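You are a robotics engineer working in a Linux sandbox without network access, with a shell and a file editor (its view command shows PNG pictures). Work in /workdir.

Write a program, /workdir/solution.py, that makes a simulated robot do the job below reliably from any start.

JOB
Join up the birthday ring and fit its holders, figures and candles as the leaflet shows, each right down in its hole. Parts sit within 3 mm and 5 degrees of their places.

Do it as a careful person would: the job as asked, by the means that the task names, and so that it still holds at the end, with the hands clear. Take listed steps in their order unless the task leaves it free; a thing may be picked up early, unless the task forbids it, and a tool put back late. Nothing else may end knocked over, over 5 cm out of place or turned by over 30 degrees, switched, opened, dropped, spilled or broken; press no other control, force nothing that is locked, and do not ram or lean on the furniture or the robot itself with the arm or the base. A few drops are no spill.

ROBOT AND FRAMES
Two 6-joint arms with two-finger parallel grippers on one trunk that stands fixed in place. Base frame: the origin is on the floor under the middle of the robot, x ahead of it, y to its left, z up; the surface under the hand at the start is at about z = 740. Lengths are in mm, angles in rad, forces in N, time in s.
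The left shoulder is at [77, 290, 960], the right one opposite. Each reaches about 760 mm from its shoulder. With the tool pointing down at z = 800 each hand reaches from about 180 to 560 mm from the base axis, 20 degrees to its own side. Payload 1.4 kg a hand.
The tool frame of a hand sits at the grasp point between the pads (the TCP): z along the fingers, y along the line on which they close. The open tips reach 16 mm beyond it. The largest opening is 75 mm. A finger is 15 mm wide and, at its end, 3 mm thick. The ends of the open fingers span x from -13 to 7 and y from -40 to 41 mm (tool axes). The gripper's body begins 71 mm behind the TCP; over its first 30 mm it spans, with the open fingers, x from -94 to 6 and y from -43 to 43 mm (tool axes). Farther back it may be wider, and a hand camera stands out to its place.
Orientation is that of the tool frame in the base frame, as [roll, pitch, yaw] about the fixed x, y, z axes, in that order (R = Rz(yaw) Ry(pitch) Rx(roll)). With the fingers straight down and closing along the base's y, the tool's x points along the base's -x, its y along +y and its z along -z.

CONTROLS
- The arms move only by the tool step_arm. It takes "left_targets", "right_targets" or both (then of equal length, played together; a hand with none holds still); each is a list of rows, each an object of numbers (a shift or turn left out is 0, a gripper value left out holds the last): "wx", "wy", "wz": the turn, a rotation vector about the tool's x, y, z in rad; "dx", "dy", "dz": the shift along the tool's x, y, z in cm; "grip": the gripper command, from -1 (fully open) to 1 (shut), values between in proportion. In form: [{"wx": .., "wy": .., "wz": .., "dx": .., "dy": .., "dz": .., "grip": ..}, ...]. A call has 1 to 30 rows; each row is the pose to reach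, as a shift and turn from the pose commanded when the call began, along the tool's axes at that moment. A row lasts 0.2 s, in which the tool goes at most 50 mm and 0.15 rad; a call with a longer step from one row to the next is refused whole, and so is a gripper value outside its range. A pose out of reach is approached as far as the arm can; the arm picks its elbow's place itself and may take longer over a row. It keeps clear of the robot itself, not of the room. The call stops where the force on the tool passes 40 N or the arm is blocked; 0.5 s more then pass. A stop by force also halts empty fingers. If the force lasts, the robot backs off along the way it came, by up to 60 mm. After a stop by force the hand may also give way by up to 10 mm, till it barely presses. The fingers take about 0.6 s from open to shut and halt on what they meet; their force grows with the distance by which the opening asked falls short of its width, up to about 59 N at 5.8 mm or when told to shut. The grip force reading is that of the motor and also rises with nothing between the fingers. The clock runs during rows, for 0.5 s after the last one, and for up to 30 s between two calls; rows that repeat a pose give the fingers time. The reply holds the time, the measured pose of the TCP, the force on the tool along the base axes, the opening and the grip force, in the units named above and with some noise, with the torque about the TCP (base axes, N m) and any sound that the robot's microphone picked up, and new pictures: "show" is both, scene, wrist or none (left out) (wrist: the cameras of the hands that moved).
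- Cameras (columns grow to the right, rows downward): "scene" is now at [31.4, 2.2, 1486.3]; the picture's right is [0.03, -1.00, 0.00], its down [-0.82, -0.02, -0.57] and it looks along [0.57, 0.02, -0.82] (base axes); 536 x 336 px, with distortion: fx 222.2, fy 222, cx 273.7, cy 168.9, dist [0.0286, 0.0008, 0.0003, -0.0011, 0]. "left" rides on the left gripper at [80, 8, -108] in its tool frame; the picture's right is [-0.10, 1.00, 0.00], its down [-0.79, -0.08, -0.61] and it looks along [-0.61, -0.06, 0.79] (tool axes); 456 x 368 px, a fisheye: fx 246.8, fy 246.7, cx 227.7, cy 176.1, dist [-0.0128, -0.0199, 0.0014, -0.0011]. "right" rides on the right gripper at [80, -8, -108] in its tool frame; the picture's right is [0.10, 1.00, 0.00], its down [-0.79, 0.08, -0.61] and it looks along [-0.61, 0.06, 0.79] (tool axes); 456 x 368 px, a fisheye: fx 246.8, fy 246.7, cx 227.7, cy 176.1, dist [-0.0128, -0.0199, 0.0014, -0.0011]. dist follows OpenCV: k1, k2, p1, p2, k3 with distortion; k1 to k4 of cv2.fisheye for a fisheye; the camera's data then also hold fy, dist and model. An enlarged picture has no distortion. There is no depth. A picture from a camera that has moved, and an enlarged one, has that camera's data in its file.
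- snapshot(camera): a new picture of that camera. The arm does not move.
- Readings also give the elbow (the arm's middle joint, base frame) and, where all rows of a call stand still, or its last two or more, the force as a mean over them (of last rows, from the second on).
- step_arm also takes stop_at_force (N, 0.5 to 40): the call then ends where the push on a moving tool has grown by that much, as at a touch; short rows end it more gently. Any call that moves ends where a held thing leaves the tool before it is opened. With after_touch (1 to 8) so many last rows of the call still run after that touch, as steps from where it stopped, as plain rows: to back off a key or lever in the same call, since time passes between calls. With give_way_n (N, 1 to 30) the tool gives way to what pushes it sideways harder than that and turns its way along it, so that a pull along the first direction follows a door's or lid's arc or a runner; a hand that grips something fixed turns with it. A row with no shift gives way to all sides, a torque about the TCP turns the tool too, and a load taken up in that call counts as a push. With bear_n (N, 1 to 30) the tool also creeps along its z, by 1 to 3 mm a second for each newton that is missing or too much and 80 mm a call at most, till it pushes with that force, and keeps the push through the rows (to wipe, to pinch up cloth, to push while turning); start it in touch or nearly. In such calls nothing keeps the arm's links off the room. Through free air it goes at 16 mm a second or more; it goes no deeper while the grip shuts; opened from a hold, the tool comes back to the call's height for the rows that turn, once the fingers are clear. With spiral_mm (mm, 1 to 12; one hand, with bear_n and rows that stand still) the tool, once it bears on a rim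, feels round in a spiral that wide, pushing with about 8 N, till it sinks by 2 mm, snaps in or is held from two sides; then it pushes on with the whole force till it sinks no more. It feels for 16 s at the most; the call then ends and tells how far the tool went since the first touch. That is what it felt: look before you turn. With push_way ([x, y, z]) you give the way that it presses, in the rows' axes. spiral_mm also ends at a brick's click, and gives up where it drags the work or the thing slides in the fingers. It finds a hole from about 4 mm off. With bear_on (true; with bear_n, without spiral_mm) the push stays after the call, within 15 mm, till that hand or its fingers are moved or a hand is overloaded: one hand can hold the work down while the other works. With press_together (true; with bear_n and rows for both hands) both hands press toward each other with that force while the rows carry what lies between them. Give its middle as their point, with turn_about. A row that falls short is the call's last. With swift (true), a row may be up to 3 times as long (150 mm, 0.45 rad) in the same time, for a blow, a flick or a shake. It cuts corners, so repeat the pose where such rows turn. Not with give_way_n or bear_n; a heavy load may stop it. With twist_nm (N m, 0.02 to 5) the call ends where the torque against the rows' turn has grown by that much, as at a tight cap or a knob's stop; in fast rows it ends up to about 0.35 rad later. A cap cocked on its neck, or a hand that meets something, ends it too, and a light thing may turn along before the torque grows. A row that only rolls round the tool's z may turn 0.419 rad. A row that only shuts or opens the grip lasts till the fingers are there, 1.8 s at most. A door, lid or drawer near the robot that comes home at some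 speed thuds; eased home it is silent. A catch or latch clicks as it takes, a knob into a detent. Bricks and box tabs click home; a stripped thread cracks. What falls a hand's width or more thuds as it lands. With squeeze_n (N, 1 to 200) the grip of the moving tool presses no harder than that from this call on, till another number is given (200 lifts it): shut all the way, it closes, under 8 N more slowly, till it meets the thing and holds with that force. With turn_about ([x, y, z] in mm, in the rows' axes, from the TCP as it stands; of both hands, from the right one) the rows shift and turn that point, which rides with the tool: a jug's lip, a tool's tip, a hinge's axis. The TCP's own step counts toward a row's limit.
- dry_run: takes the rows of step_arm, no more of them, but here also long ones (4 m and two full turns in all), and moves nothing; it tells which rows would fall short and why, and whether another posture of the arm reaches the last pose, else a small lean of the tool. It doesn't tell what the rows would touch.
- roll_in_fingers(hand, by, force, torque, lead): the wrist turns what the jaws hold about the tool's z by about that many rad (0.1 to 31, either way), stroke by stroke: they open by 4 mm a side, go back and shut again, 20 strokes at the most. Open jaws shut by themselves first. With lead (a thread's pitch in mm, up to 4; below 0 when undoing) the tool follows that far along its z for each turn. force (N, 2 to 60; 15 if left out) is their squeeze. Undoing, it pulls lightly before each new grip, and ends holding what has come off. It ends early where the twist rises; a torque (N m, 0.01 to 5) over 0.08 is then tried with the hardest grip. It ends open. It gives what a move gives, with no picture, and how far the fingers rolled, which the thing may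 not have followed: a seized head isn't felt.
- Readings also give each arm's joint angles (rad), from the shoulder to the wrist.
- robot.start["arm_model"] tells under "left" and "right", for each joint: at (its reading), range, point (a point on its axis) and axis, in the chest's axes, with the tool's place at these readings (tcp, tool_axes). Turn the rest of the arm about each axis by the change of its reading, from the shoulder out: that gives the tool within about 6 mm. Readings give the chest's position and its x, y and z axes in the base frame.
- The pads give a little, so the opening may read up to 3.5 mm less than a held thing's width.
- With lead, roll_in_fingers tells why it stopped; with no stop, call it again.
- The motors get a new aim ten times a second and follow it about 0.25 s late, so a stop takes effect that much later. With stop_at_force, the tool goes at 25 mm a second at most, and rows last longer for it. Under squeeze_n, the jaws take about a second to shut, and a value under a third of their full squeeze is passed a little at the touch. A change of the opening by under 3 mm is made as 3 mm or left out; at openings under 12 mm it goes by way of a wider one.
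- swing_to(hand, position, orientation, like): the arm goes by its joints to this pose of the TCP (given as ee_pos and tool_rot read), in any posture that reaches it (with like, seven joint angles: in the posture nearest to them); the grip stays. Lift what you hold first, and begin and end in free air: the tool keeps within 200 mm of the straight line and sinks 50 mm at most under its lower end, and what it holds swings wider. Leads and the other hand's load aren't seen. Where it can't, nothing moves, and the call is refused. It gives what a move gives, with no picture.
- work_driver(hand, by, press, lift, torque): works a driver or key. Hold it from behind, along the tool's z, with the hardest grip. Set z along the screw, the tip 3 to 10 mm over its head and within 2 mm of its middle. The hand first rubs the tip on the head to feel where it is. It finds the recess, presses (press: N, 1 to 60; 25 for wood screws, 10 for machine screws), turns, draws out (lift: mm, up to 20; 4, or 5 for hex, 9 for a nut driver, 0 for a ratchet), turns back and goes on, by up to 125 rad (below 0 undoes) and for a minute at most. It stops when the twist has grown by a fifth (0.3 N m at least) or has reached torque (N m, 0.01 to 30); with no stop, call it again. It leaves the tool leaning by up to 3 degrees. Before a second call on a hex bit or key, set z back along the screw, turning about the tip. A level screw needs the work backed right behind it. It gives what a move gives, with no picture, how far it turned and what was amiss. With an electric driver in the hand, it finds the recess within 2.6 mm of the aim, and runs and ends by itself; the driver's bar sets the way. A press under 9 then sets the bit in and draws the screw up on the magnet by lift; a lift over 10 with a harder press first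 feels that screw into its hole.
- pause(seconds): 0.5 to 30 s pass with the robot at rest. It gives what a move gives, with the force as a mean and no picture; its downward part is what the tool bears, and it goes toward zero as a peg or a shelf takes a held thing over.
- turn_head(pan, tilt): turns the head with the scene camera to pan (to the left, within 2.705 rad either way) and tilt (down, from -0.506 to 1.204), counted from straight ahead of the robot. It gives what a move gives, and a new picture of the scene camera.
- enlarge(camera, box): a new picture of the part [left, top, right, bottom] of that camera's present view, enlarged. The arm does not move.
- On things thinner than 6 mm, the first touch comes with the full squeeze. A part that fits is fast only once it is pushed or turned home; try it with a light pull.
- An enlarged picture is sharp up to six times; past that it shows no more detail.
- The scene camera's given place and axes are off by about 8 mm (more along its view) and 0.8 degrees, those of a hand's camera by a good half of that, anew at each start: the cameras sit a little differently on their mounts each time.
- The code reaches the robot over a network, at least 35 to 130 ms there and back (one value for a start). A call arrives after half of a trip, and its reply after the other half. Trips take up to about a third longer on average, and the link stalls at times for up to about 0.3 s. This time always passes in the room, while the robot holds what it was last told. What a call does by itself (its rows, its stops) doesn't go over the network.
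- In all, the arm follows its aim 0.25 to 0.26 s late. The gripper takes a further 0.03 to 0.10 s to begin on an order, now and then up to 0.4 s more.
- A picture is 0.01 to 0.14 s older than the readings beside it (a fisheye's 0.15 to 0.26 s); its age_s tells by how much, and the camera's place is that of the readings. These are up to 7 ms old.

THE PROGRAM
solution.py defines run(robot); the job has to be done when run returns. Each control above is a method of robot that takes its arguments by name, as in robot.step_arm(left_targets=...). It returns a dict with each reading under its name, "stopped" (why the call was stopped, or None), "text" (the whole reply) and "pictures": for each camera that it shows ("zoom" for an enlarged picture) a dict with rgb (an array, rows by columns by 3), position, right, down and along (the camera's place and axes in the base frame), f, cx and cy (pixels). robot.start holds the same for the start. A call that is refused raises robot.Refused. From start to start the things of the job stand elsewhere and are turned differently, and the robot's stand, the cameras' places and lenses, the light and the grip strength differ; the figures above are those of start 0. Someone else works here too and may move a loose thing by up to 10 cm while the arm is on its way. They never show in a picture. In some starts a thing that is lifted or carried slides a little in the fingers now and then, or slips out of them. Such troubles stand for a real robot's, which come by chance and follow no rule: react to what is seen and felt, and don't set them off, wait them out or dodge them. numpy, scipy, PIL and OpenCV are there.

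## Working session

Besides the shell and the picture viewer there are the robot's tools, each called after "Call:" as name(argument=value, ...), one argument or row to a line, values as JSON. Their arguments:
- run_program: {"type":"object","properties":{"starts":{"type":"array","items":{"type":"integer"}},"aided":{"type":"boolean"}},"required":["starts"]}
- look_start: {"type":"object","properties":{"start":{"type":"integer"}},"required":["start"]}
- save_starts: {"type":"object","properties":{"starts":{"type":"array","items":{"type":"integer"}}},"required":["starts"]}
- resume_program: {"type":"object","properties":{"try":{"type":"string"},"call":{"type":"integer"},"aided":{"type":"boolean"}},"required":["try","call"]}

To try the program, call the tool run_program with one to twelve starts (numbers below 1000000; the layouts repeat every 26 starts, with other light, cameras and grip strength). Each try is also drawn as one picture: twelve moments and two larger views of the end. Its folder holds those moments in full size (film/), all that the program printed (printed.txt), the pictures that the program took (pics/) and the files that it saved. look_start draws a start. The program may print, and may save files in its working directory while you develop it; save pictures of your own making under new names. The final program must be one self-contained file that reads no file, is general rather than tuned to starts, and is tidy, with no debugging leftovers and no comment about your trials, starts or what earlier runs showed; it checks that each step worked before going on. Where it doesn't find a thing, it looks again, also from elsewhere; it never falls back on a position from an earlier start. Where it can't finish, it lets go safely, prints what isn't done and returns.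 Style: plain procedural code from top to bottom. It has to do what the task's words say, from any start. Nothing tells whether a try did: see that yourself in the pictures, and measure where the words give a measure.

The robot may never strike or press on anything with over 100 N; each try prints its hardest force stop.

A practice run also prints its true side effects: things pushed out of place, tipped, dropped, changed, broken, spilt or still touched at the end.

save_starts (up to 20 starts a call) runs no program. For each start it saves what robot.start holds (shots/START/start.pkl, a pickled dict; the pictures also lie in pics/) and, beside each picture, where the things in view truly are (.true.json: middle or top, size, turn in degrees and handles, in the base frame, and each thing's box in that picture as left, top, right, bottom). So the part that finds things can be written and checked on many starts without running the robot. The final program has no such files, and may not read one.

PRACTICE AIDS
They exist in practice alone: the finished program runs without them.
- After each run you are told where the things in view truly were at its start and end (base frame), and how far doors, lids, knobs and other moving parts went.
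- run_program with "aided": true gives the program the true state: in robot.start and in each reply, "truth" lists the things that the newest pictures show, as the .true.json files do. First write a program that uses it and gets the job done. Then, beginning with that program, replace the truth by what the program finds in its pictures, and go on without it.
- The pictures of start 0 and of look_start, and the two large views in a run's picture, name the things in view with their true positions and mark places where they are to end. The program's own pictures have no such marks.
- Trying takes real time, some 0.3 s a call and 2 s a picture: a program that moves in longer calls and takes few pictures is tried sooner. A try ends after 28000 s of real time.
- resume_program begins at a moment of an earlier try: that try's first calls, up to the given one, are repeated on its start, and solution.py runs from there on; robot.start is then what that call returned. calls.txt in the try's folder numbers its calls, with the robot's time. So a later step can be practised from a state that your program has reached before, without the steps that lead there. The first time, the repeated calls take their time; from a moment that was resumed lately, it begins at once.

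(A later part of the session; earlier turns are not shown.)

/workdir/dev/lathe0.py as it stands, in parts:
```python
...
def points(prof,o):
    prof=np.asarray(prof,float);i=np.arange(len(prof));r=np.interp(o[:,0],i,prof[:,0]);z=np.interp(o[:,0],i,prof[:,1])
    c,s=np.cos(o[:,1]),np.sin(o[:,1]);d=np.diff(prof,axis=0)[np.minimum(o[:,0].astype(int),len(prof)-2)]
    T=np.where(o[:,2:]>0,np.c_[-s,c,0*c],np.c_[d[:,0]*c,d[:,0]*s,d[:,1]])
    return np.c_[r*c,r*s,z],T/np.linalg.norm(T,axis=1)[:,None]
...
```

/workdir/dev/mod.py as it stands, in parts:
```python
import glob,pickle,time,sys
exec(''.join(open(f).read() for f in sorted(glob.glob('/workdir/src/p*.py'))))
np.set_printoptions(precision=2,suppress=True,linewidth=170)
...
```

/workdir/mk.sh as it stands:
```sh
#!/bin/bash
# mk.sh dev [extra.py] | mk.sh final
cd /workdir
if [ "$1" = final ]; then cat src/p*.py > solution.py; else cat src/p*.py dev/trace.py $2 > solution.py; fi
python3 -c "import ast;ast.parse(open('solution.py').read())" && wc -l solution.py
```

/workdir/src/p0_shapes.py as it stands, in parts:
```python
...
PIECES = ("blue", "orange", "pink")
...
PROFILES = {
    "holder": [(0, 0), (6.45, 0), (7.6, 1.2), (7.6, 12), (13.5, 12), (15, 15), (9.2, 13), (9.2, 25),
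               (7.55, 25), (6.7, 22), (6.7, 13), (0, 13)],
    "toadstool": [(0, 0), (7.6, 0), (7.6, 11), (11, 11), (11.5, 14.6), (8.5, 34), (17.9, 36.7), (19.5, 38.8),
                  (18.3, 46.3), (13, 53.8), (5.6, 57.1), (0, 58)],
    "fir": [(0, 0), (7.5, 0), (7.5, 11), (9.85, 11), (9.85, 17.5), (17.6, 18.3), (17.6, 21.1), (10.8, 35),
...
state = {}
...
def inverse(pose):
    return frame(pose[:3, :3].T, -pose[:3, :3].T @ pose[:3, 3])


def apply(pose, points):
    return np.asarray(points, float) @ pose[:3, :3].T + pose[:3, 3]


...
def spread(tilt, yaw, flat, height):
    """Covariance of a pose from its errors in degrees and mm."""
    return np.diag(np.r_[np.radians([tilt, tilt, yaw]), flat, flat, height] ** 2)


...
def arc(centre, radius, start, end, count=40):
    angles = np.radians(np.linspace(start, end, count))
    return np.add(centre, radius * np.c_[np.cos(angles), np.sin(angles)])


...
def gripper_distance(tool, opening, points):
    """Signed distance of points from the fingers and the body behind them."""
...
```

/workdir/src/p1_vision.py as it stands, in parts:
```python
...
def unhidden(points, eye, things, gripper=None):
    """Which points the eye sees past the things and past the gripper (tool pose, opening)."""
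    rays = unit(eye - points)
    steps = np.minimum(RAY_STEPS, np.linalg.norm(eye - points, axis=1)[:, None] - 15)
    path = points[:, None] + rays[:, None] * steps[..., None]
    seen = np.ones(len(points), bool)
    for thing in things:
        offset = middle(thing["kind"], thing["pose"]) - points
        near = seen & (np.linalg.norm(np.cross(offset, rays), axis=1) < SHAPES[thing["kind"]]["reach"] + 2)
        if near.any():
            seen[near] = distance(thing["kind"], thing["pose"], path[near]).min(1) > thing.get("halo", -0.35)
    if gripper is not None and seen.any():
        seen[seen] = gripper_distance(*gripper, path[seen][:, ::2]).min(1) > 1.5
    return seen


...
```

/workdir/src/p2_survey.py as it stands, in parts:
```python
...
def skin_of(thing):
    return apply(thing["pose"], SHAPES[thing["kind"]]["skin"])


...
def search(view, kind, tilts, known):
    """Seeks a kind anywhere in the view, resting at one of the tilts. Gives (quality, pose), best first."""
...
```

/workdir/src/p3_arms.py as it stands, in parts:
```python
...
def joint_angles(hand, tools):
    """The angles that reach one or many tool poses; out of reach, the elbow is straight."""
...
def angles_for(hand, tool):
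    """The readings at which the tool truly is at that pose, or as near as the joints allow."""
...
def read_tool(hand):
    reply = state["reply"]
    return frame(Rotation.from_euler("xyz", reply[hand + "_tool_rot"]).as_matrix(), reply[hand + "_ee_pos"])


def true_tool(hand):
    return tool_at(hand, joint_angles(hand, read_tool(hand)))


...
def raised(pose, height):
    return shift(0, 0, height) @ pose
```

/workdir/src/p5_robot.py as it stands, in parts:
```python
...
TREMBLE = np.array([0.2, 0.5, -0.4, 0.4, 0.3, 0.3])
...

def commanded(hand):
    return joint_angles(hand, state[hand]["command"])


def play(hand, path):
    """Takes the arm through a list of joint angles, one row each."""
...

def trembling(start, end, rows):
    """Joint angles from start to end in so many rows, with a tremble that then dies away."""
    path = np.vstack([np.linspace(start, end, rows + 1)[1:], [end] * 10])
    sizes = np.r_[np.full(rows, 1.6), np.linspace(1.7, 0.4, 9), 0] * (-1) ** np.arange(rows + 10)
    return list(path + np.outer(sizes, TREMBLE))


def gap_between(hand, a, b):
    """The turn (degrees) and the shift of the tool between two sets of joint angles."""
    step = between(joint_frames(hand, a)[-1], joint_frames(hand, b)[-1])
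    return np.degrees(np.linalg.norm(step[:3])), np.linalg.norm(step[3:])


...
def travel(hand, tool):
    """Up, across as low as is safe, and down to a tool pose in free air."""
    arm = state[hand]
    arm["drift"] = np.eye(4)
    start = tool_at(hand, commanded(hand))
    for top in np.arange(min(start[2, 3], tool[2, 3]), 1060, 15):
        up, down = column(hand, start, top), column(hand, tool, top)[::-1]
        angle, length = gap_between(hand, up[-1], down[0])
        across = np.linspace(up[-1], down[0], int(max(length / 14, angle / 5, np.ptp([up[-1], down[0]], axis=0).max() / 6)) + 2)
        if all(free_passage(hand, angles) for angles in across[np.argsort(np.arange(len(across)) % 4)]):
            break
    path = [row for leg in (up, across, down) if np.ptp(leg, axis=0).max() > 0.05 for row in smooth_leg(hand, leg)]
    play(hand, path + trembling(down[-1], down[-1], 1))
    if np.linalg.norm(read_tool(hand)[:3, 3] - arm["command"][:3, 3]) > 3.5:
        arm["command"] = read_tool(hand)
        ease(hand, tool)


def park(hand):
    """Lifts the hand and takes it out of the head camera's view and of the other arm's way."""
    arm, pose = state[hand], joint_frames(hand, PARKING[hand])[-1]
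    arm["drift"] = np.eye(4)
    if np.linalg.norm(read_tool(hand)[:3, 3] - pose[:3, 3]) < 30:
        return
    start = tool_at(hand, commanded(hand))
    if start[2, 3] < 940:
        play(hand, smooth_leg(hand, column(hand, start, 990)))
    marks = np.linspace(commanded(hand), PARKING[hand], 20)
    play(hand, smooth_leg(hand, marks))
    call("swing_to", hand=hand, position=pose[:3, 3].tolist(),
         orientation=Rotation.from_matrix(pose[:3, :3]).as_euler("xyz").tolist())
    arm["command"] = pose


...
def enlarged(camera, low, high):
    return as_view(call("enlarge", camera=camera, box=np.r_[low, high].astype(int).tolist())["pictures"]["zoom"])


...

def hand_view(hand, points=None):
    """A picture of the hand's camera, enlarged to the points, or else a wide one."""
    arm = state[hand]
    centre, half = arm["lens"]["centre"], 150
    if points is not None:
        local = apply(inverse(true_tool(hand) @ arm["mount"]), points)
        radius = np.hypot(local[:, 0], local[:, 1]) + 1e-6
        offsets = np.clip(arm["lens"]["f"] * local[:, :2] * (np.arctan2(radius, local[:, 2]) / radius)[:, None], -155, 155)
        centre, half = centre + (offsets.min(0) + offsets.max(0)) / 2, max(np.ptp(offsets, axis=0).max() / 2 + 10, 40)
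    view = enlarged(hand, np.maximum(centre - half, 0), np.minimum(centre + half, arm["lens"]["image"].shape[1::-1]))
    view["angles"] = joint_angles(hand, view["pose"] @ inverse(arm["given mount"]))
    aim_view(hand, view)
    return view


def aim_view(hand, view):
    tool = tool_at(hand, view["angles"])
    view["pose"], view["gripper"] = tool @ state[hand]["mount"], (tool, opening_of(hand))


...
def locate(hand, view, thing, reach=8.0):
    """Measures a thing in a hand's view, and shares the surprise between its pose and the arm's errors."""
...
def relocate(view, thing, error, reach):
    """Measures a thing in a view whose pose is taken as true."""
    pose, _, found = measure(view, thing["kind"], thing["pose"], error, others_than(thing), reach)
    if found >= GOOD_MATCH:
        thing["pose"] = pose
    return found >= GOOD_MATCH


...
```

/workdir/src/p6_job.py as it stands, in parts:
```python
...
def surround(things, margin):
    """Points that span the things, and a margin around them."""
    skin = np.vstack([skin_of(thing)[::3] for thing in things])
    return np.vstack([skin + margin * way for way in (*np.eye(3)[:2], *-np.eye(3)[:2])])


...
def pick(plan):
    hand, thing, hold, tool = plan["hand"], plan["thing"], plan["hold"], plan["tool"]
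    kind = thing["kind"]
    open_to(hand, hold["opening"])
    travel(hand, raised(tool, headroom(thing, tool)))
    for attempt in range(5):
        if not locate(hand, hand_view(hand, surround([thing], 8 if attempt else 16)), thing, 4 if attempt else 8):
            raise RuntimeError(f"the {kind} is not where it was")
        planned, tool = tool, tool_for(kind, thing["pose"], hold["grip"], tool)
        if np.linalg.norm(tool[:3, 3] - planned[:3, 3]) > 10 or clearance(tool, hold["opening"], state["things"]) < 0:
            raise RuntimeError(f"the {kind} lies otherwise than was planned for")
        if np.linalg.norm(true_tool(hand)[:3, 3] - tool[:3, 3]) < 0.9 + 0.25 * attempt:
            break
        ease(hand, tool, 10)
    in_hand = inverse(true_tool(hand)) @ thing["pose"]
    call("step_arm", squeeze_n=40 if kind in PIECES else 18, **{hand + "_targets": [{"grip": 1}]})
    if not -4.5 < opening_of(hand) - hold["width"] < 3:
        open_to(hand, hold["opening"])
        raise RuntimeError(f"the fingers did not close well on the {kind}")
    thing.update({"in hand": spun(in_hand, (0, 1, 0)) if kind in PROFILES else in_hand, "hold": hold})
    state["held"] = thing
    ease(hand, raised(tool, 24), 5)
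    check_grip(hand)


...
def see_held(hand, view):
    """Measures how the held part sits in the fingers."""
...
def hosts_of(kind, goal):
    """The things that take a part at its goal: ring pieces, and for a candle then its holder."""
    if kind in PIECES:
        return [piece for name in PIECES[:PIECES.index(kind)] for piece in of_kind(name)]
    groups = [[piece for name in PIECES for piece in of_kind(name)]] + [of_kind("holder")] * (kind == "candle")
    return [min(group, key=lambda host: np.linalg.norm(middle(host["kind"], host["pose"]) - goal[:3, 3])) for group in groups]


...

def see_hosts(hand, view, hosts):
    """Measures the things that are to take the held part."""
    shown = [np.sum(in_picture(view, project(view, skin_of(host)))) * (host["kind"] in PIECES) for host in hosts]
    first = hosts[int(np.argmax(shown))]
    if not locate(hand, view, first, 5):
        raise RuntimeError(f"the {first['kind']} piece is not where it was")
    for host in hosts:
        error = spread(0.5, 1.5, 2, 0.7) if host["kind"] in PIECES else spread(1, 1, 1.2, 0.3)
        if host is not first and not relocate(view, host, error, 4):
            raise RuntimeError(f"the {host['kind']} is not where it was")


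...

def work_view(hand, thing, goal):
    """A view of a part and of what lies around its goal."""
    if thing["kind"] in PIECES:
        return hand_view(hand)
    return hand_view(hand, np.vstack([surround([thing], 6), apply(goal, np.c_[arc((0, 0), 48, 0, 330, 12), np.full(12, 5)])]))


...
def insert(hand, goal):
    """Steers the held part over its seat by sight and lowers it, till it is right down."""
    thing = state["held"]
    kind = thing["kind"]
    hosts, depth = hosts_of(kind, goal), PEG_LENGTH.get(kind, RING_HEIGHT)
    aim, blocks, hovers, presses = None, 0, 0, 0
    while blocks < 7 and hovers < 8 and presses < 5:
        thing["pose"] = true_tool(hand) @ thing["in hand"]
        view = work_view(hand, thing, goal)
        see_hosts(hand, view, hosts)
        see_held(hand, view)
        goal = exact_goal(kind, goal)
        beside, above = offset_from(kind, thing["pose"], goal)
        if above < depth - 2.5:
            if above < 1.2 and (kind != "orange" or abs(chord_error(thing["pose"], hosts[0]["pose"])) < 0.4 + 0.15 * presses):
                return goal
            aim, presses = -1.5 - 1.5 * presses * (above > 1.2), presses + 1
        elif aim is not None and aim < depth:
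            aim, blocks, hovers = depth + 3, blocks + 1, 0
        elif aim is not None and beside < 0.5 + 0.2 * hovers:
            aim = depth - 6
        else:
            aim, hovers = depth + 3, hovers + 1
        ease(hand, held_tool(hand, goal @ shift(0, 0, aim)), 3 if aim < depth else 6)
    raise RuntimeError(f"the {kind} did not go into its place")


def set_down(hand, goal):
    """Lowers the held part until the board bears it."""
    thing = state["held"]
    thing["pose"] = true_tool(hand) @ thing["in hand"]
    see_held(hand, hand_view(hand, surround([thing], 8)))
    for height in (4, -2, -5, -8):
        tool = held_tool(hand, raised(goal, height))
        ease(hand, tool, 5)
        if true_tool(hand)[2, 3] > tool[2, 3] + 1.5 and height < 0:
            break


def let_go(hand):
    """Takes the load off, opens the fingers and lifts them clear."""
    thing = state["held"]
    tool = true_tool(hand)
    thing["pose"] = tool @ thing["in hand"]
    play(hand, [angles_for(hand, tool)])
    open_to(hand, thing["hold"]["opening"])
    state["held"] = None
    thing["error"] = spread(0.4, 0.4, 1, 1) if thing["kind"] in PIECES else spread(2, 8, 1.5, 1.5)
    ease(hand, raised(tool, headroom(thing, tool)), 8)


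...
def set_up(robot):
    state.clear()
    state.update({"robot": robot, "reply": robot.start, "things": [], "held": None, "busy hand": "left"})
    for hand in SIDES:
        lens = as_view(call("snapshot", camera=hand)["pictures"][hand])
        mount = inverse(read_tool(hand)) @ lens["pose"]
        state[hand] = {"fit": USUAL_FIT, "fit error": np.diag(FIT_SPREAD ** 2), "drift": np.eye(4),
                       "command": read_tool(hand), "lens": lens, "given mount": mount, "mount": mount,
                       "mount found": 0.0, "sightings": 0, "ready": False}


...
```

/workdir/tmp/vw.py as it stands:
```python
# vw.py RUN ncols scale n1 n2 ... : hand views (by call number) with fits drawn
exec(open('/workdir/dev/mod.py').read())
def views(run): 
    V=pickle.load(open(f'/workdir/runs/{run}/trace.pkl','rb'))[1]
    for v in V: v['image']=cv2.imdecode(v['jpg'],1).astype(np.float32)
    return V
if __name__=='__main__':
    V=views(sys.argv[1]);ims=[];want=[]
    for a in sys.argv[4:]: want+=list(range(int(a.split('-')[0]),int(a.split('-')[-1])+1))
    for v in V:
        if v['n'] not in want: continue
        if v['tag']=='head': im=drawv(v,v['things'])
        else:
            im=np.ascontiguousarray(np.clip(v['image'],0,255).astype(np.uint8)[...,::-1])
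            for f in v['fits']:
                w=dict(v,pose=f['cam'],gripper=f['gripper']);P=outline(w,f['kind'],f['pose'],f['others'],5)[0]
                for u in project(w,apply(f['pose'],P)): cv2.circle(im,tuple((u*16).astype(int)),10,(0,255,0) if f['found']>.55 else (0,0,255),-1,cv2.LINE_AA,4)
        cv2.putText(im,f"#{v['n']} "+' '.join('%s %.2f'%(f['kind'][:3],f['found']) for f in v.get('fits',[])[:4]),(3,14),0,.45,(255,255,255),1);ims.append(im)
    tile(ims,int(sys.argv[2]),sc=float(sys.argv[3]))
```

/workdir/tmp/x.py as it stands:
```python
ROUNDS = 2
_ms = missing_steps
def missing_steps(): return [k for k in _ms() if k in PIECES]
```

View /workdir/tmp/a.png

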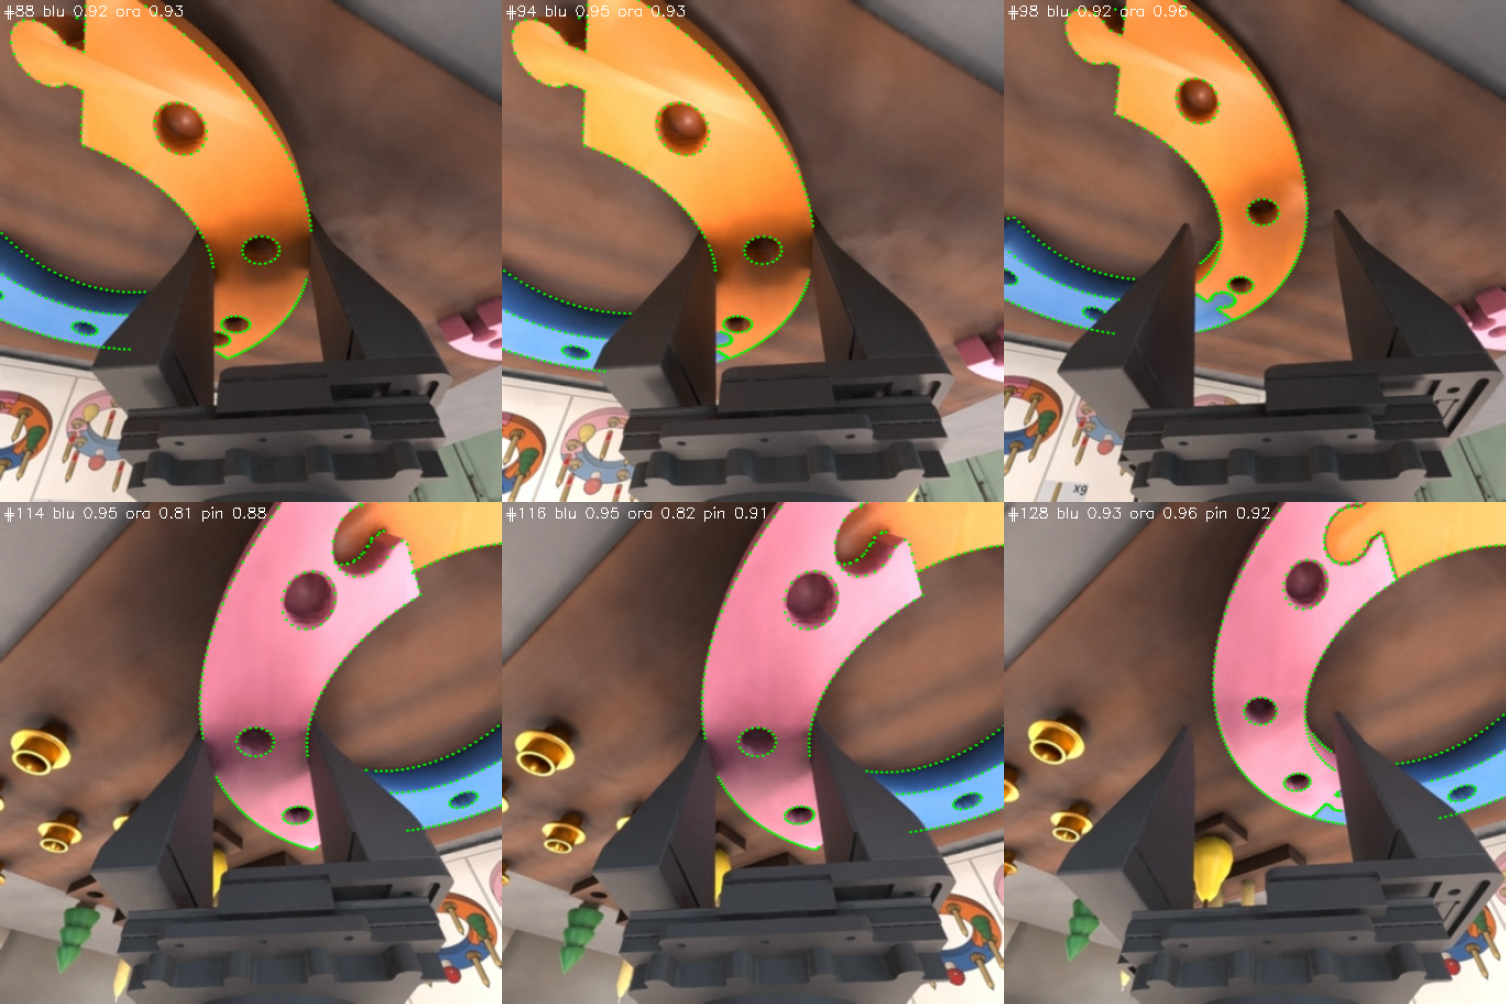

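```bash
cd /workdir; python3 - <<'E'
def sub(p,*pairs):
    p='/workdir/src/'+p;s=open(p).read()
    for a,b in zip(pairs[::2],pairs[1::2]):
        assert s.count(a)==1,(s.count(a),a)
        s=s.replace(a,b)
    open(p,'w').write(s)
import inspect
open('/workdir/dev/ed.py','w').write('''def sub(p,*pairs):
    p='/workdir/'+(p if '/' in p else 'src/'+p);s=open(p).read()
    for a,b in zip(pairs[::2],pairs[1::2]):
        assert s.count(a)==1,(s.count(a),a)
        s=s.replace(a,b)
    open(p,'w').write(s)
def func(p,name,new):
    """replace a top-level function"""
    import re
    p='/workdir/'+(p if '/' in p else 'src/'+p);s=open(p).read()
    m=re.search(r'^def '+name+r'\\(.*?(?=\\n\\n\\n|\\Z)',s,re.S|re.M);assert m,name
    s=s[:m.start()]+new.strip('\\n')+('\\n' if m.end()==len(s) else '')+s[m.end():]
    open(p,'w').write(s.replace('\\n\\n\\n\\n\\n\\n','\\n\\n\\n'))
''')
exec(open('/workdir/dev/ed.py').read())
sub('p1_vision.py','''        seen[seen] = gripper_distance(*gripper, path[seen][:, ::2]).min(1) > 1.5
''','''        depths = np.minimum(np.arange(60, 190, 2.5), np.linalg.norm(eye - points[seen], axis=1)[:, None] - 1)
        seen[seen] = gripper_distance(*gripper, eye - rays[seen][:, None] * depths[..., None]).min(1) > 1.5
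''')
func('p5_robot.py','ease','''
def settle(hand, path, gain):
    """Plays a path, trembles at its end, and learns by gain how far the arm rests from its command."""
    arm = state[hand]
    sizes = np.r_[np.full(len(path) - 1, 1.6), np.linspace(1.7, 0.4, 10), 0]
    rows = np.vstack([path, [path[-1]] * 10]) - arm["lag"]
    play(hand, rows + np.outer(sizes * (-1) ** np.arange(len(rows)), TREMBLE))
    arm["lag"] = arm["lag"] + gain * (joint_angles(hand, read_tool(hand)) - path[-1])


def ease(hand, tool, pace=6.0, gain=0.4):
    """A short, exact move, at pace mm a row. The gain is 0 where it may end in touch."""
    start, end = commanded(hand), angles_for(hand, tool)
    angle, length = gap_between(hand, start, end)
    settle(hand, np.linspace(start, end, int(max(length / pace, angle / 2)) + 2)[1:], gain)
''')
func('p5_robot.py','trembling','')
func('p5_robot.py','commanded','''
def commanded(hand):
    """The joint readings that the present command aims at."""
    return joint_angles(hand, state[hand]["command"]) + state[hand]["lag"]
''')
sub('p5_robot.py','''    play(hand, path + trembling(down[-1], down[-1], 1))
    if np.linalg.norm(read_tool(hand)[:3, 3] - arm["command"][:3, 3]) > 3.5:
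        arm["command"] = read_tool(hand)
        ease(hand, tool)
''','''    play(hand, [angles - arm["lag"] for angles in path])
    settle(hand, [down[-1]], 0.8 if state["held"] is not None else 0.5)
''','''    arm["command"] = pose
''','''    arm["command"], arm["lag"] = pose, np.zeros(6)
''','''def hand_view(hand, points=None):
    """A picture of the hand's camera, enlarged to the points, or else a wide one."""
    arm = state[hand]
    centre, half = arm["lens"]["centre"], 150
    if points is not None:
        local = apply(inverse(true_tool(hand) @ arm["mount"]), points)
        radius = np.hypot(local[:, 0], local[:, 1]) + 1e-6
        offsets = np.clip(arm["lens"]["f"] * local[:, :2] * (np.arctan2(radius, local[:, 2]) / radius)[:, None], -155, 155)
        centre, half = centre + (offsets.min(0) + offsets.max(0)) / 2, max(np.ptp(offsets, axis=0).max() / 2 + 10, 40)
    view = enlarged(hand, np.maximum(centre - half, 0), np.minimum(centre + half, arm["lens"]["image"].shape[1::-1]))
''','''def hand_view(hand, points=None):
    """A picture of the hand's camera, enlarged to the points, or else a wide one."""
    arm = state[hand]
    lens = arm["lens"]
    low, high = lens["centre"] - 150, lens["centre"] + 150
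    if points is not None:
        local = apply(inverse(true_tool(hand) @ arm["mount"]), points)
        radius = np.hypot(local[:, 0], local[:, 1]) + 1e-6
        offsets = lens["f"] * local[:, :2] * (np.arctan2(radius, local[:, 2]) / radius)[:, None]
        offsets = offsets[np.linalg.norm(offsets, axis=1) < 205]
        if len(offsets):
            centre = lens["centre"] + (offsets.min(0) + offsets.max(0)) / 2
            half = np.maximum(np.ptp(offsets, axis=0) / 2 + 8, 38)
            low, high = centre - half, centre + half
    view = enlarged(hand, np.maximum(low, 0), np.minimum(high, lens["image"].shape[1::-1]))
''')
sub('p6_job.py','"drift": np.eye(4),\n','"drift": np.eye(4), "lag": np.zeros(6),\n',
'ease(hand, raised(tool, 24), 5)','ease(hand, raised(tool, 24), 5, 0.7)',
'''        ease(hand, tool, 5)
        if true''','''        ease(hand, tool, 5, 0.4 * (height > 0))
        if true''',
'''    play(hand, [angles_for(hand, tool)])
''','''    state[hand]["lag"] = np.zeros(6)
    play(hand, [angles_for(hand, tool)])
''',
'''        view = work_view(hand, thing, goal)
        see_hosts(hand, view, hosts)
        see_held(hand, view)
''','''        see_held(hand, look_at_work(hand, thing, goal, hosts))
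''',
'''            if above < 1.2 and (kind''','''            down = above < 1 or (above < 2.5 and aim is not None and aim < 0)
            if down and (kind''',
'''            aim, presses = -1.5 - 1.5 * presses * (above > 1.2), presses + 1''','''            aim, presses = -1.5 - 1.5 * presses * (not down), presses + 1''',
'''3 if aim < depth else 6)''','''*((3, 0) if aim < depth else (6, 0.4)))''',
'''    view = work_view(hand, thing, goal)
    if not resting:
        see_hosts(hand, view, hosts_of(kind, goal))
''','''    view = look_at_work(hand, thing, goal, [] if resting else hosts_of(kind, goal))
''')
func('p6_job.py','work_view','')
func('p6_job.py','see_hosts','''
def look_at_work(hand, thing, goal, hosts):
    """Measures the things that take a part, and gives a view of the part itself."""
    around = apply(goal, np.c_[arc((0, 0), 48, 0, 330, 12), np.full(12, 5)]) if hosts else goal[None, :3, 3]
    view = hand_view(hand, np.vstack([surround([thing], 6), around]) if thing["kind"] in PROFILES else skin_of(thing))
    for host in hosts:
        close = view if thing["kind"] in PROFILES else hand_view(hand, skin_of(host))
        if host is hosts[0]:
            found = locate(hand, close, host, 5)
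        else:
            found = relocate(close, host, spread(0.3, 1, 1.5, 0.4) if host["kind"] in PIECES else spread(1, 1, 1.2, 0.3), 4)
        if not found:
            raise RuntimeError(f"the {host['kind']} is not where it was")
    aim_view(hand, view)
    return view
''')
E
echo 'ROUNDS = 3' > tmp/x.py; ./mk.sh dev tmp/x.py
```

```text
1766 solution.py
```

Call:
run_program(
  starts=[5,3],
  aided=true,
)

```text
start 5: the program ran to its end; ended at 448 s after 254 calls; force stops 0; side effects: none; picture: runs/015_start5/film.png
truly, at the start (base frame, mm): blue ring piece middle [430.0, 205.0, 758.0], turned -90.0 degrees; orange ring piece middle [504.0, 549.0, 758.0], turned 14.0 degrees; pink ring piece middle [270.0, 541.0, 758.0], turned 68.0 degrees; candle holder middle [335.0, 15.0, 760.0], turned -90.0 degrees; birthday candle middle [485.0, 40.0, 792.0], turned -90.0 degrees; candle holder middle [335.0, -60.0, 760.0], turned -90.0 degrees; birthday candle middle [485.0, 0.0, 792.0], turned -90.0 degrees; candle holder middle [335.0, -135.0, 760.0], turned -90.0 degrees; birthday candle middle [485.0, -40.0, 792.0], turned -90.0 degrees; candle holder middle [267.0, 15.0, 760.0], turned -90.0 degrees; birthday candle middle [485.0, -80.0, 792.0], turned -90.0 degrees; candle holder middle [267.0, -60.0, 760.0], turned -90.0 degrees; birthday candle middle [485.0, -120.0, 792.0], turned -90.0 degrees; candle holder middle [267.0, -135.0, 760.0], turned -90.0 degrees; birthday candle middle [485.0, -160.0, 792.0], turned -90.0 degrees; toadstool figure middle [410.0, -60.0, 777.0], turned -90.0 degrees
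truly, at the end (base frame, mm): blue ring piece middle [431.0, 203.0, 758.0], turned -90.0 degrees; orange ring piece middle [326.0, 265.0, 758.0], turned 30.0 degrees; pink ring piece middle [325.0, 143.0, 758.0], turned 150.0 degrees; candle holder middle [430.0, 145.0, 768.0], turned -41.0 degrees; birthday candle middle [485.0, 40.0, 792.0], turned -90.0 degrees; candle holder middle [276.0, 236.0, 768.0], turned -53.0 degrees; birthday candle middle [485.0, 0.0, 792.0], turned -90.0 degrees; candle holder middle [335.0, -135.0, 760.0], turned -90.0 degrees; birthday candle middle [485.0, -40.0, 792.0], turned -90.0 degrees; candle holder middle [431.0, 261.0, 768.0], turned -53.0 degrees; birthday candle middle [485.0, -80.0, 792.0], turned -90.0 degrees; candle holder middle [377.0, 293.0, 768.0], turned -24.0 degrees; birthday candle middle [485.0, -120.0, 792.0], turned -90.0 degrees; candle holder middle [271.0, -137.0, 760.0], turned -83.0 degrees; birthday candle middle [485.0, -160.0, 792.0], turned -90.0 degrees; toadstool figure middle [410.0, -60.0, 777.0], turned -90.0 degrees
Taking stock again: the orange is not where it was
Taking stock again: the orange is not where it was
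Taking stock again: the fingers did not close well on the holder
Not done: holder, toadstool, fir, pear, candle
t 448.2 calls 254

start 3: the program ran to its end; ended at 531 s after 327 calls; force stops 0; side effects: none; picture: runs/015_start3/film.png
truly, at the start (base frame, mm): blue ring piece middle [480.0, 205.0, 758.0], turned -90.0 degrees; orange ring piece middle [520.0, 470.0, 758.0], turned -90.0 degrees; pink ring piece middle [353.0, 562.0, 758.0], turned 119.0 degrees; candle holder middle [411.0, -4.0, 760.0], turned -10.0 degrees; birthday candle middle [535.0, 40.0, 792.0], turned -90.0 degrees; candle holder middle [385.0, -60.0, 760.0], turned -90.0 degrees; birthday candle middle [535.0, 0.0, 792.0], turned -90.0 degrees; candle holder middle [371.0, -129.0, 760.0], turned 56.0 degrees; birthday candle middle [535.0, -40.0, 792.0], turned -90.0 degrees; candle holder middle [317.0, 15.0, 760.0], turned -90.0 degrees; birthday candle middle [535.0, -80.0, 792.0], turned -90.0 degrees; candle holder middle [327.0, -52.0, 760.0], turned 1.0 degrees; birthday candle middle [535.0, -120.0, 792.0], turned -90.0 degrees; candle holder middle [338.0, -206.0, 752.0], turned 49.0 degrees; birthday candle middle [535.0, -160.0, 792.0], turned -90.0 degrees; toadstool figure middle [460.0, -60.0, 777.0], turned -90.0 degrees
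truly, at the end (base frame, mm): blue ring piece middle [482.0, 205.0, 758.0], turned -90.0 degrees; orange ring piece middle [378.0, 267.0, 758.0], turned 29.0 degrees; pink ring piece middle [376.0, 145.0, 758.0], turned 149.0 degrees; candle holder middle [327.0, 238.0, 768.0], turned 41.0 degrees; birthday candle middle [535.0, 40.0, 792.0], turned -90.0 degrees; candle holder middle [482.0, 263.0, 768.0], turned -52.0 degrees; birthday candle middle [535.0, 0.0, 792.0], turned -90.0 degrees; candle holder middle [427.0, 116.0, 768.0], turned 91.0 degrees; birthday candle middle [535.0, -40.0, 792.0], turned -90.0 degrees; candle holder middle [480.0, 147.0, 768.0], turned -65.0 degrees; birthday candle middle [535.0, -80.0, 792.0], turned -90.0 degrees; candle holder middle [429.0, 294.0, 768.0], turned 70.0 degrees; birthday candle middle [535.0, -120.0, 792.0], turned -90.0 degrees; candle holder middle [338.0, -206.0, 752.0], turned 49.0 degrees; birthday candle middle [535.0, -160.0, 792.0], turned -90.0 degrees; toadstool figure middle [460.0, -60.0, 777.0], turned -90.0 degrees
Not done: holder, toadstool, fir, pear, candle
t 529.5 calls 327
```

```bash
cd /workdir; cut -c1-150 runs/015_start5/trace.txt | awk '/PLACE/{p=1} p' | grep -v "see [a-z]* f=[0-9]* found 0.[89]" | head -120
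```

```text
 139.2 PLACE #80 orange [370. 217. 747.] tilt 15
 145.2   travel to [323. 293. 805.] err [-2.  -0.  -0.6]
 145.2   offset beside 6.73 above 36.63 [-6.8  1.2 36.4 -5.5 -0.5 36.6] tilt 0.1 chord 8.84
 149.2   ease [  6.2  -0.9 -13.6] err [-0.4  0.3 -0.7] F [-1.6, -1.0, -1.7]
 149.2   offset beside 1.10 above 22.17 [-1.1 -0.5 22.  -1.2 -0.4 22.2] tilt 0.1 chord 2.38
 152.8   ease [ 0.5 -0.5  0.8] err [-0.5 -0.6 -0.3] F [-0.4, 0.9, 0.3]
 152.8   offset beside 1.75 above 22.83 [-0.9 -1.6 22.8 -1.3 -1.1 22.8] tilt 0.1 chord 2.35
 156.4   ease [0.3 0.5 0.2] err [-0.   0.6  0.1] F [1.4, 1.1, -1.8]
 156.4   offset beside 0.86 above 22.71 [-0.9 -0.4 22.7 -0.9 -0.5 22.7] tilt 0.2 chord 2.14
 160.5   ease [ 0.2 -0.7 -9. ] err [-0.4  0.1  0.7] F [-0.1, -0.5, -0.6]
 160.5   offset beside 1.93 above 16.94 [-1.9  0.6 16.9 -0.4 -1.3 11.1] tilt 2.1 chord -0.05
 164.9   ease [  1.4   0.2 -15.6] err [0.6 0.5 2. ] F [0.2, -0.2, 1.7]
 164.9   offset beside 1.47 above 1.07 [ 0.4  0.1  0.1 -0.6  1.4  1.1] tilt 0.4 chord 1.05
 168.4   ease [-0.9 -1.8 -1.9] err [ 1.  -0.3  1.9] F [-0.3, 0.9, 0.7]
 168.4   offset beside 0.69 above 0.78 [-0.1  0.  -0.   0.4 -0.6  0.8] tilt 0.3 chord -0.58
 174.3   ease [-0.  -0.4 25.6] err [-0.   0.3 -0.5] F [-0.4, 0.3, -0.1]
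 174.3   placed; done: True off [1.26 0.64] lean 0.1
 174.3 PICK #107 pink left [344. 526. 748.] tilt 0 cost 5.3 
 183.8   travel to [261. 490. 797.] err [ 0.1 -0.2 -0. ]
 187.3   ease [  2.6   5.1 -28.2] err [ 0.2 -0.7 -0.1] F [0.3, -0.4, 1.9]
 190.4   ease [0.  1.2 1.1] err [0.  0.2 0.3] F [-0.2, 0.8, -0.2]
 195.8   ease [-0.3 -0.2 23.7] err [-2.2 -2.9 -2. ] F [0.5, 0.4, -0.8]
 195.8   picked, width 48.4
 195.8 PLACE #116 pink [371. 217. 747.] tilt 0
 203.9   travel to [394. 130. 804.] err [ 5.6  0.4 -0.2]
 203.9    #121 see orange f=567 found 0.79 d [ 0.2  0.  -0.6 -0.8  0.1 -1. ] sd [0.1 0.1 0.1 0.1 0.2 0.2]
 203.9    #121 see pink f=330 found 0.78 d [ 0.7 -1.2 -0.8  2.1  0.   0.2] sd [0.3 0.2 0.1 0.1 0.1 0.4]
 203.9   offset beside 7.79 above 37.40 [ 7.7  1.3 31.6  7.1  0.1 37.4] tilt 3.2 chord 0.08
 208.1   ease [ -7.1  -1.3 -12.6] err [ 0.  -0.2 -0.3] F [1.1, 0.0, -0.5]
 208.1   offset beside 0.93 above 22.18 [ 0.7  0.7 22.2  0.3 -0.4 21.9] tilt 0.2 chord -0.80
 211.9   ease [-0.6  0.1  1.5] err [-1.3 -0.4 -1.1] F [-0.8, 0.4, 0.0]
 211.9   offset beside 1.09 above 22.31 [-1.   0.3 22.2 -1.1  0.1 22.3] tilt 0.1 chord -1.00
 215.8   ease [1.3 0.2 1.1] err [0.7 0.3 0.5] F [-0.7, -0.4, -1.3]
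 215.8   offset beside 0.63 above 23.72 [ 0.6 -0.1 23.5  0.6  0.  23.7] tilt 0.1 chord -0.86
 220.2   ease [-0.9 -0.3 -9.4] err [-0.4  0.8 -0.7] F [1.0, 0.0, -2.4]
 220.2   offset beside 0.83 above 13.65 [-0.4 -0.7 13.5 -0.4 -0.7 13.7] tilt 0.2 chord 1.15
 225.0   ease [ -0.2  -0.1 -14.9] err [-0.4 -0.7  2.1] F [1.3, -0.3, 0.2]
 225.0    #141 see orange f=670 found 0.75 d [-0.  -0.1 -0.2  0.6  1.3 -0.8] sd [0.1 0.1 0.1 0.1 0.3 0.2]
 225.0   offset beside 2.89 above 1.73 [-1.7 -2.4  1.7 -0.9 -0.7  1.5] tilt 0.3 chord 1.40
 231.5   ease [-0.2  0.  27.2] err [-0.  -0.1 -0. ] F [-0.7, 0.1, 0.0]
 231.5   placed; done: True off [1.25 0.02] lean 1.3
 231.5 PICK #147 holder left [277.  26. 749.] tilt 5 cost 0.8 
 242.9   travel to [276.  27. 804.] err [-0.  -0.3  0.2]
 246.4   ease [ -0.3   1.6 -20.7] err [-0.5 -0.1 -0.2] F [-0.2, 0.9, -1.1]
 252.8   ease [-0.5 -0.9 24.4] err [ 0.3  0.7 -0.3] F [-1.0, -0.8, -0.1]
 252.8   picked, width 17.6
 252.8 PLACE #155 holder [439. 274. 755.] tilt 4
 259.2   travel to [438. 274. 816.] err [-0.2 -0.9 -0.4]
 259.2    #158 see blue f=677 found 0.79 d [ 0.   0.6  0.2 -0.1 -0.3  0.3] sd [0.1 0.1 0.1 0.1 0.  0.3]
 259.2   offset beside 0.91 above 28.09 [-0.7  0.2 28.1] tilt 0.4 
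 263.0   ease [  1.2   0.8 -13. ] err [ 0.1  0.4 -0.1] F [-0.4, -0.2, -0.6]
 263.0    #160 see blue f=649 found 0.79 d [-0.2  0.   0.1 -0.4  0.2  0.3] sd [0.1 0.1 0.1 0.1 0.  0.3]
 263.0   offset beside 0.72 above 15.09 [ 0.8  0.3 15.1] tilt 0.3 
 266.6   ease [-0.6  0.1  0.1] err [-0.3  0.6  0.4] F [-3.0, -0.3, -0.1]
 266.6    #162 see blue f=650 found 0.77 d [-0.1  0.1 -0.1 -0.1 -0.6  0.7] sd [0.1 0.1 0.1 0.1 0.  0.3]
 266.6   offset beside 0.85 above 15.15 [-0.3  0.8 15.2] tilt 0.1 
 270.4   ease [ 0.3 -1.2 -8.8] err [-0.2 -0.1 -1.3] F [0.4, -0.6, -0.9]
 270.4   offset beside 0.21 above 5.16 [-0.1 -0.1  5.2] tilt 0.1 
 274.1   ease [ 0.4  0.4 -6.7] err [ 0.5 -0.6  1.4] F [-0.5, 0.2, 1.0]
 274.1   offset beside 0.77 above 0.13 [ 0.7 -0.3  0.1] tilt 0.2 
 279.6   ease [-0.   0.1 21.9] err [-0.7 -0.2 -0.9] F [-1.2, -0.3, -0.3]
 279.6   placed; done: True off [0.6  0.21] lean 0.3
 279.6 PICK #170 holder left [276. -49. 750.] tilt 5 cost 0.8 
 287.6   travel to [276. -48. 806.] err [-1.3  0.8 -1.6]
 291.1   ease [  0.8  -0.5 -19.3] err [ 0.4 -0.1  1. ] F [-0.5, -0.3, -0.1]
 294.3   ease [ 0.4  0.3 -1.1] err [ 0.5 -0.8 -0.2] F [-0.6, 0.0, -0.7]
 301.0   ease [-1.3  0.  23. ] err [ 0.5 -0.7  0.5] F [0.5, 0.3, -0.5]
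 301.0   picked, width 16.5
 301.0 PLACE #179 holder [386. 305. 755.] tilt 4
 308.2   travel to [386. 305. 816.] err [-0.7 -0.3 -0.4]
 308.2   offset beside 0.75 above 27.45 [-0.2 -0.1 27.5] tilt 1.2 
 311.9   ease [  0.5  -0.8 -12.2] err [-0.1  0.4  0.8] F [-0.8, -1.0, 0.1]
 311.9   offset beside 1.34 above 16.27 [-0.6  0.8 16.3] tilt 0.2 
 315.3   ease [ 0.4 -1.1 -1.1] err [0.8 0.3 0.6] F [0.1, 0.3, -0.5]
 315.3   offset beside 0.66 above 15.63 [ 0.8 -0.7 15.6] tilt 0.1 
 319.2   ease [-1.   0.3 -9.6] err [-0.1 -0.1 -0.4] F [0.4, -0.1, -0.4]
 319.2   offset beside 0.25 above 5.75 [-0.1 -0.2  5.8] tilt 0.9 
 322.9   ease [ 0.3 -0.2 -7. ] err [-0.4 -0.1  1.7] F [0.5, -0.4, 1.3]
 322.9   offset beside 0.17 above 0.46 [-0.1 -0.1  0.5] tilt 0.5 
 328.5   ease [-0.1 -0.  21.9] err [ 0.1 -0.2 -0.3] F [-1.1, 0.8, -0.1]
 328.5   placed; done: True off [ 0.42 -0.22] lean 0.2
 328.5 PICK #194 holder left [345.  26. 748.] tilt 4 cost 0.9 
 336.0   travel to [345.  27. 803.] err [ 0.1 -0.1 -0. ]
 339.6   ease [ -0.5   1.1 -20.2] err [-0.8 -0.1 -0.1] F [0.3, 0.5, 0.7]
 346.2   ease [-0.3 -0.7 24.1] err [-0.6  0.1 -1. ] F [0.1, -0.4, -0.6]
 346.2   picked, width 17.6
 346.2 PLACE #201 holder [439. 158. 754.] tilt 4
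 352.8   travel to [438. 158. 815.] err [0.2 0.7 0.7]
 352.8   offset beside 1.69 above 28.47 [-0.2  1.5 28.5] tilt 0.6 
 356.5   ease [  0.   -2.1 -13.5] err [0.8 0.4 0.8] F [-0.9, 0.0, -0.8]
 356.5   offset beside 1.14 above 15.88 [ 0.8  0.9 15.9] tilt 0.5 
 359.9   ease [-0.9 -0.9 -0.7] err [-0.1 -0.5  0.5] F [0.1, 0.2, -0.5]
 359.9   offset beside 0.09 above 15.42 [ 0.1 -0.1 15.4] tilt 0.1 
 363.8   ease [ 0.1  0.2 -9.7] err [-0.4 -0.1  0. ] F [-1.0, -0.3, -0.1]
 363.8    #210 see blue f=628 found 0.78 d [-0.1 -0.  -0.5  0.  -0.  -0.1] sd [0.1 0.1 0.1 0.1 0.1 0.2]
 363.8   offset beside 0.65 above 5.89 [0.4 0.5 5.9] tilt 0.3 
 367.7   ease [-0.2 -0.5 -7.6] err [-0.3 -0.4  2.3] F [2.6, -0.1, 0.8]
 367.7   offset beside 0.45 above 0.56 [0.3 0.3 0.6] tilt 0.6 
 373.4   ease [ 0.1 -0.3 22. ] err [-0.3 -0.  -0.4] F [2.0, -0.1, 0.4]
 373.4   placed; done: True off [0.37 0.41] lean 0.5
 373.4 PICK #216 holder left [345. -49. 750.] tilt 4 cost 0.9 
 381.7   travel to [345. -48. 805.] err [-0.8 -1.3  0.6]
 385.2   ease [  1.2   1.5 -21.8] err [ 1.1 -0.2  1.7] F [-0.6, 0.6, 0.3]
 388.4   ease [-2.1 -0.2 -1.7] err [-0.7  1.  -1. ] F [0.5, 0.6, 1.2]
 391.5   ease [ 0.6 -1.1  0.9] err [ 0.8 -0.5  2.1] F [-0.2, 0.3, 0.0]
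 394.7   ease [-0.4  1.  -1.9] err [ 0.   0.8 -1.4] F [0.3, -0.3, 0.1]
 397.8   ease [-0.7 -1.4  1.3] err [ 0.8 -1.   1. ] F [-1.4, 0.6, -0.2]
 404.2   ease [ 0.1  0.  25.1] err [-1.6 -0.1 -2.1] F [-1.5, 1.9, -0.4]
 404.2   picked, width 17.6
 404.2 PLACE #230 holder [285. 247. 756.] tilt 3
 410.0   travel to [286. 246. 818.] err [-0.1  0.7  0.2]
 410.0   offset beside 1.75 above 30.82 [ 1.8  0.2 30.8] tilt 1.8 
 413.7   ease [ -2.2   0.8 -15.8] err [-0.7  0.3 -0. ] F [-0.4, 0.3, 0.1]
 413.7    #235 see holder f=646 found 0.78 d [-0.   0.1  0.2 -0.3  0.   0.3] sd [0.3 0.2 3.  0.1 0.1 0.2]
 413.7   offset beside 1.40 above 15.19 [-1.   0.9 15.2] tilt 0.2 
 417.1   ease [ 1.1 -0.6 -0.4] err [0.2 0.2 0.1] F [0.7, 0.2, -0.3]
 417.1   offset beside 0.53 above 15.16 [ 0.4 -0.4 15.2] tilt 0.4 
 421.2   ease [-0.2  0.1 -8.9] err [0.2 0.  0.1] F [0.1, 1.1, 0.5]
 421.2   offset beside 0.14 above 6.01 [0.  0.1 6. ] tilt 0.4 
 424.9   ease [-0.1  0.1 -7.2] err [-0.3 -0.3  1.7] F [0.6, 0.7, 3.3]
```

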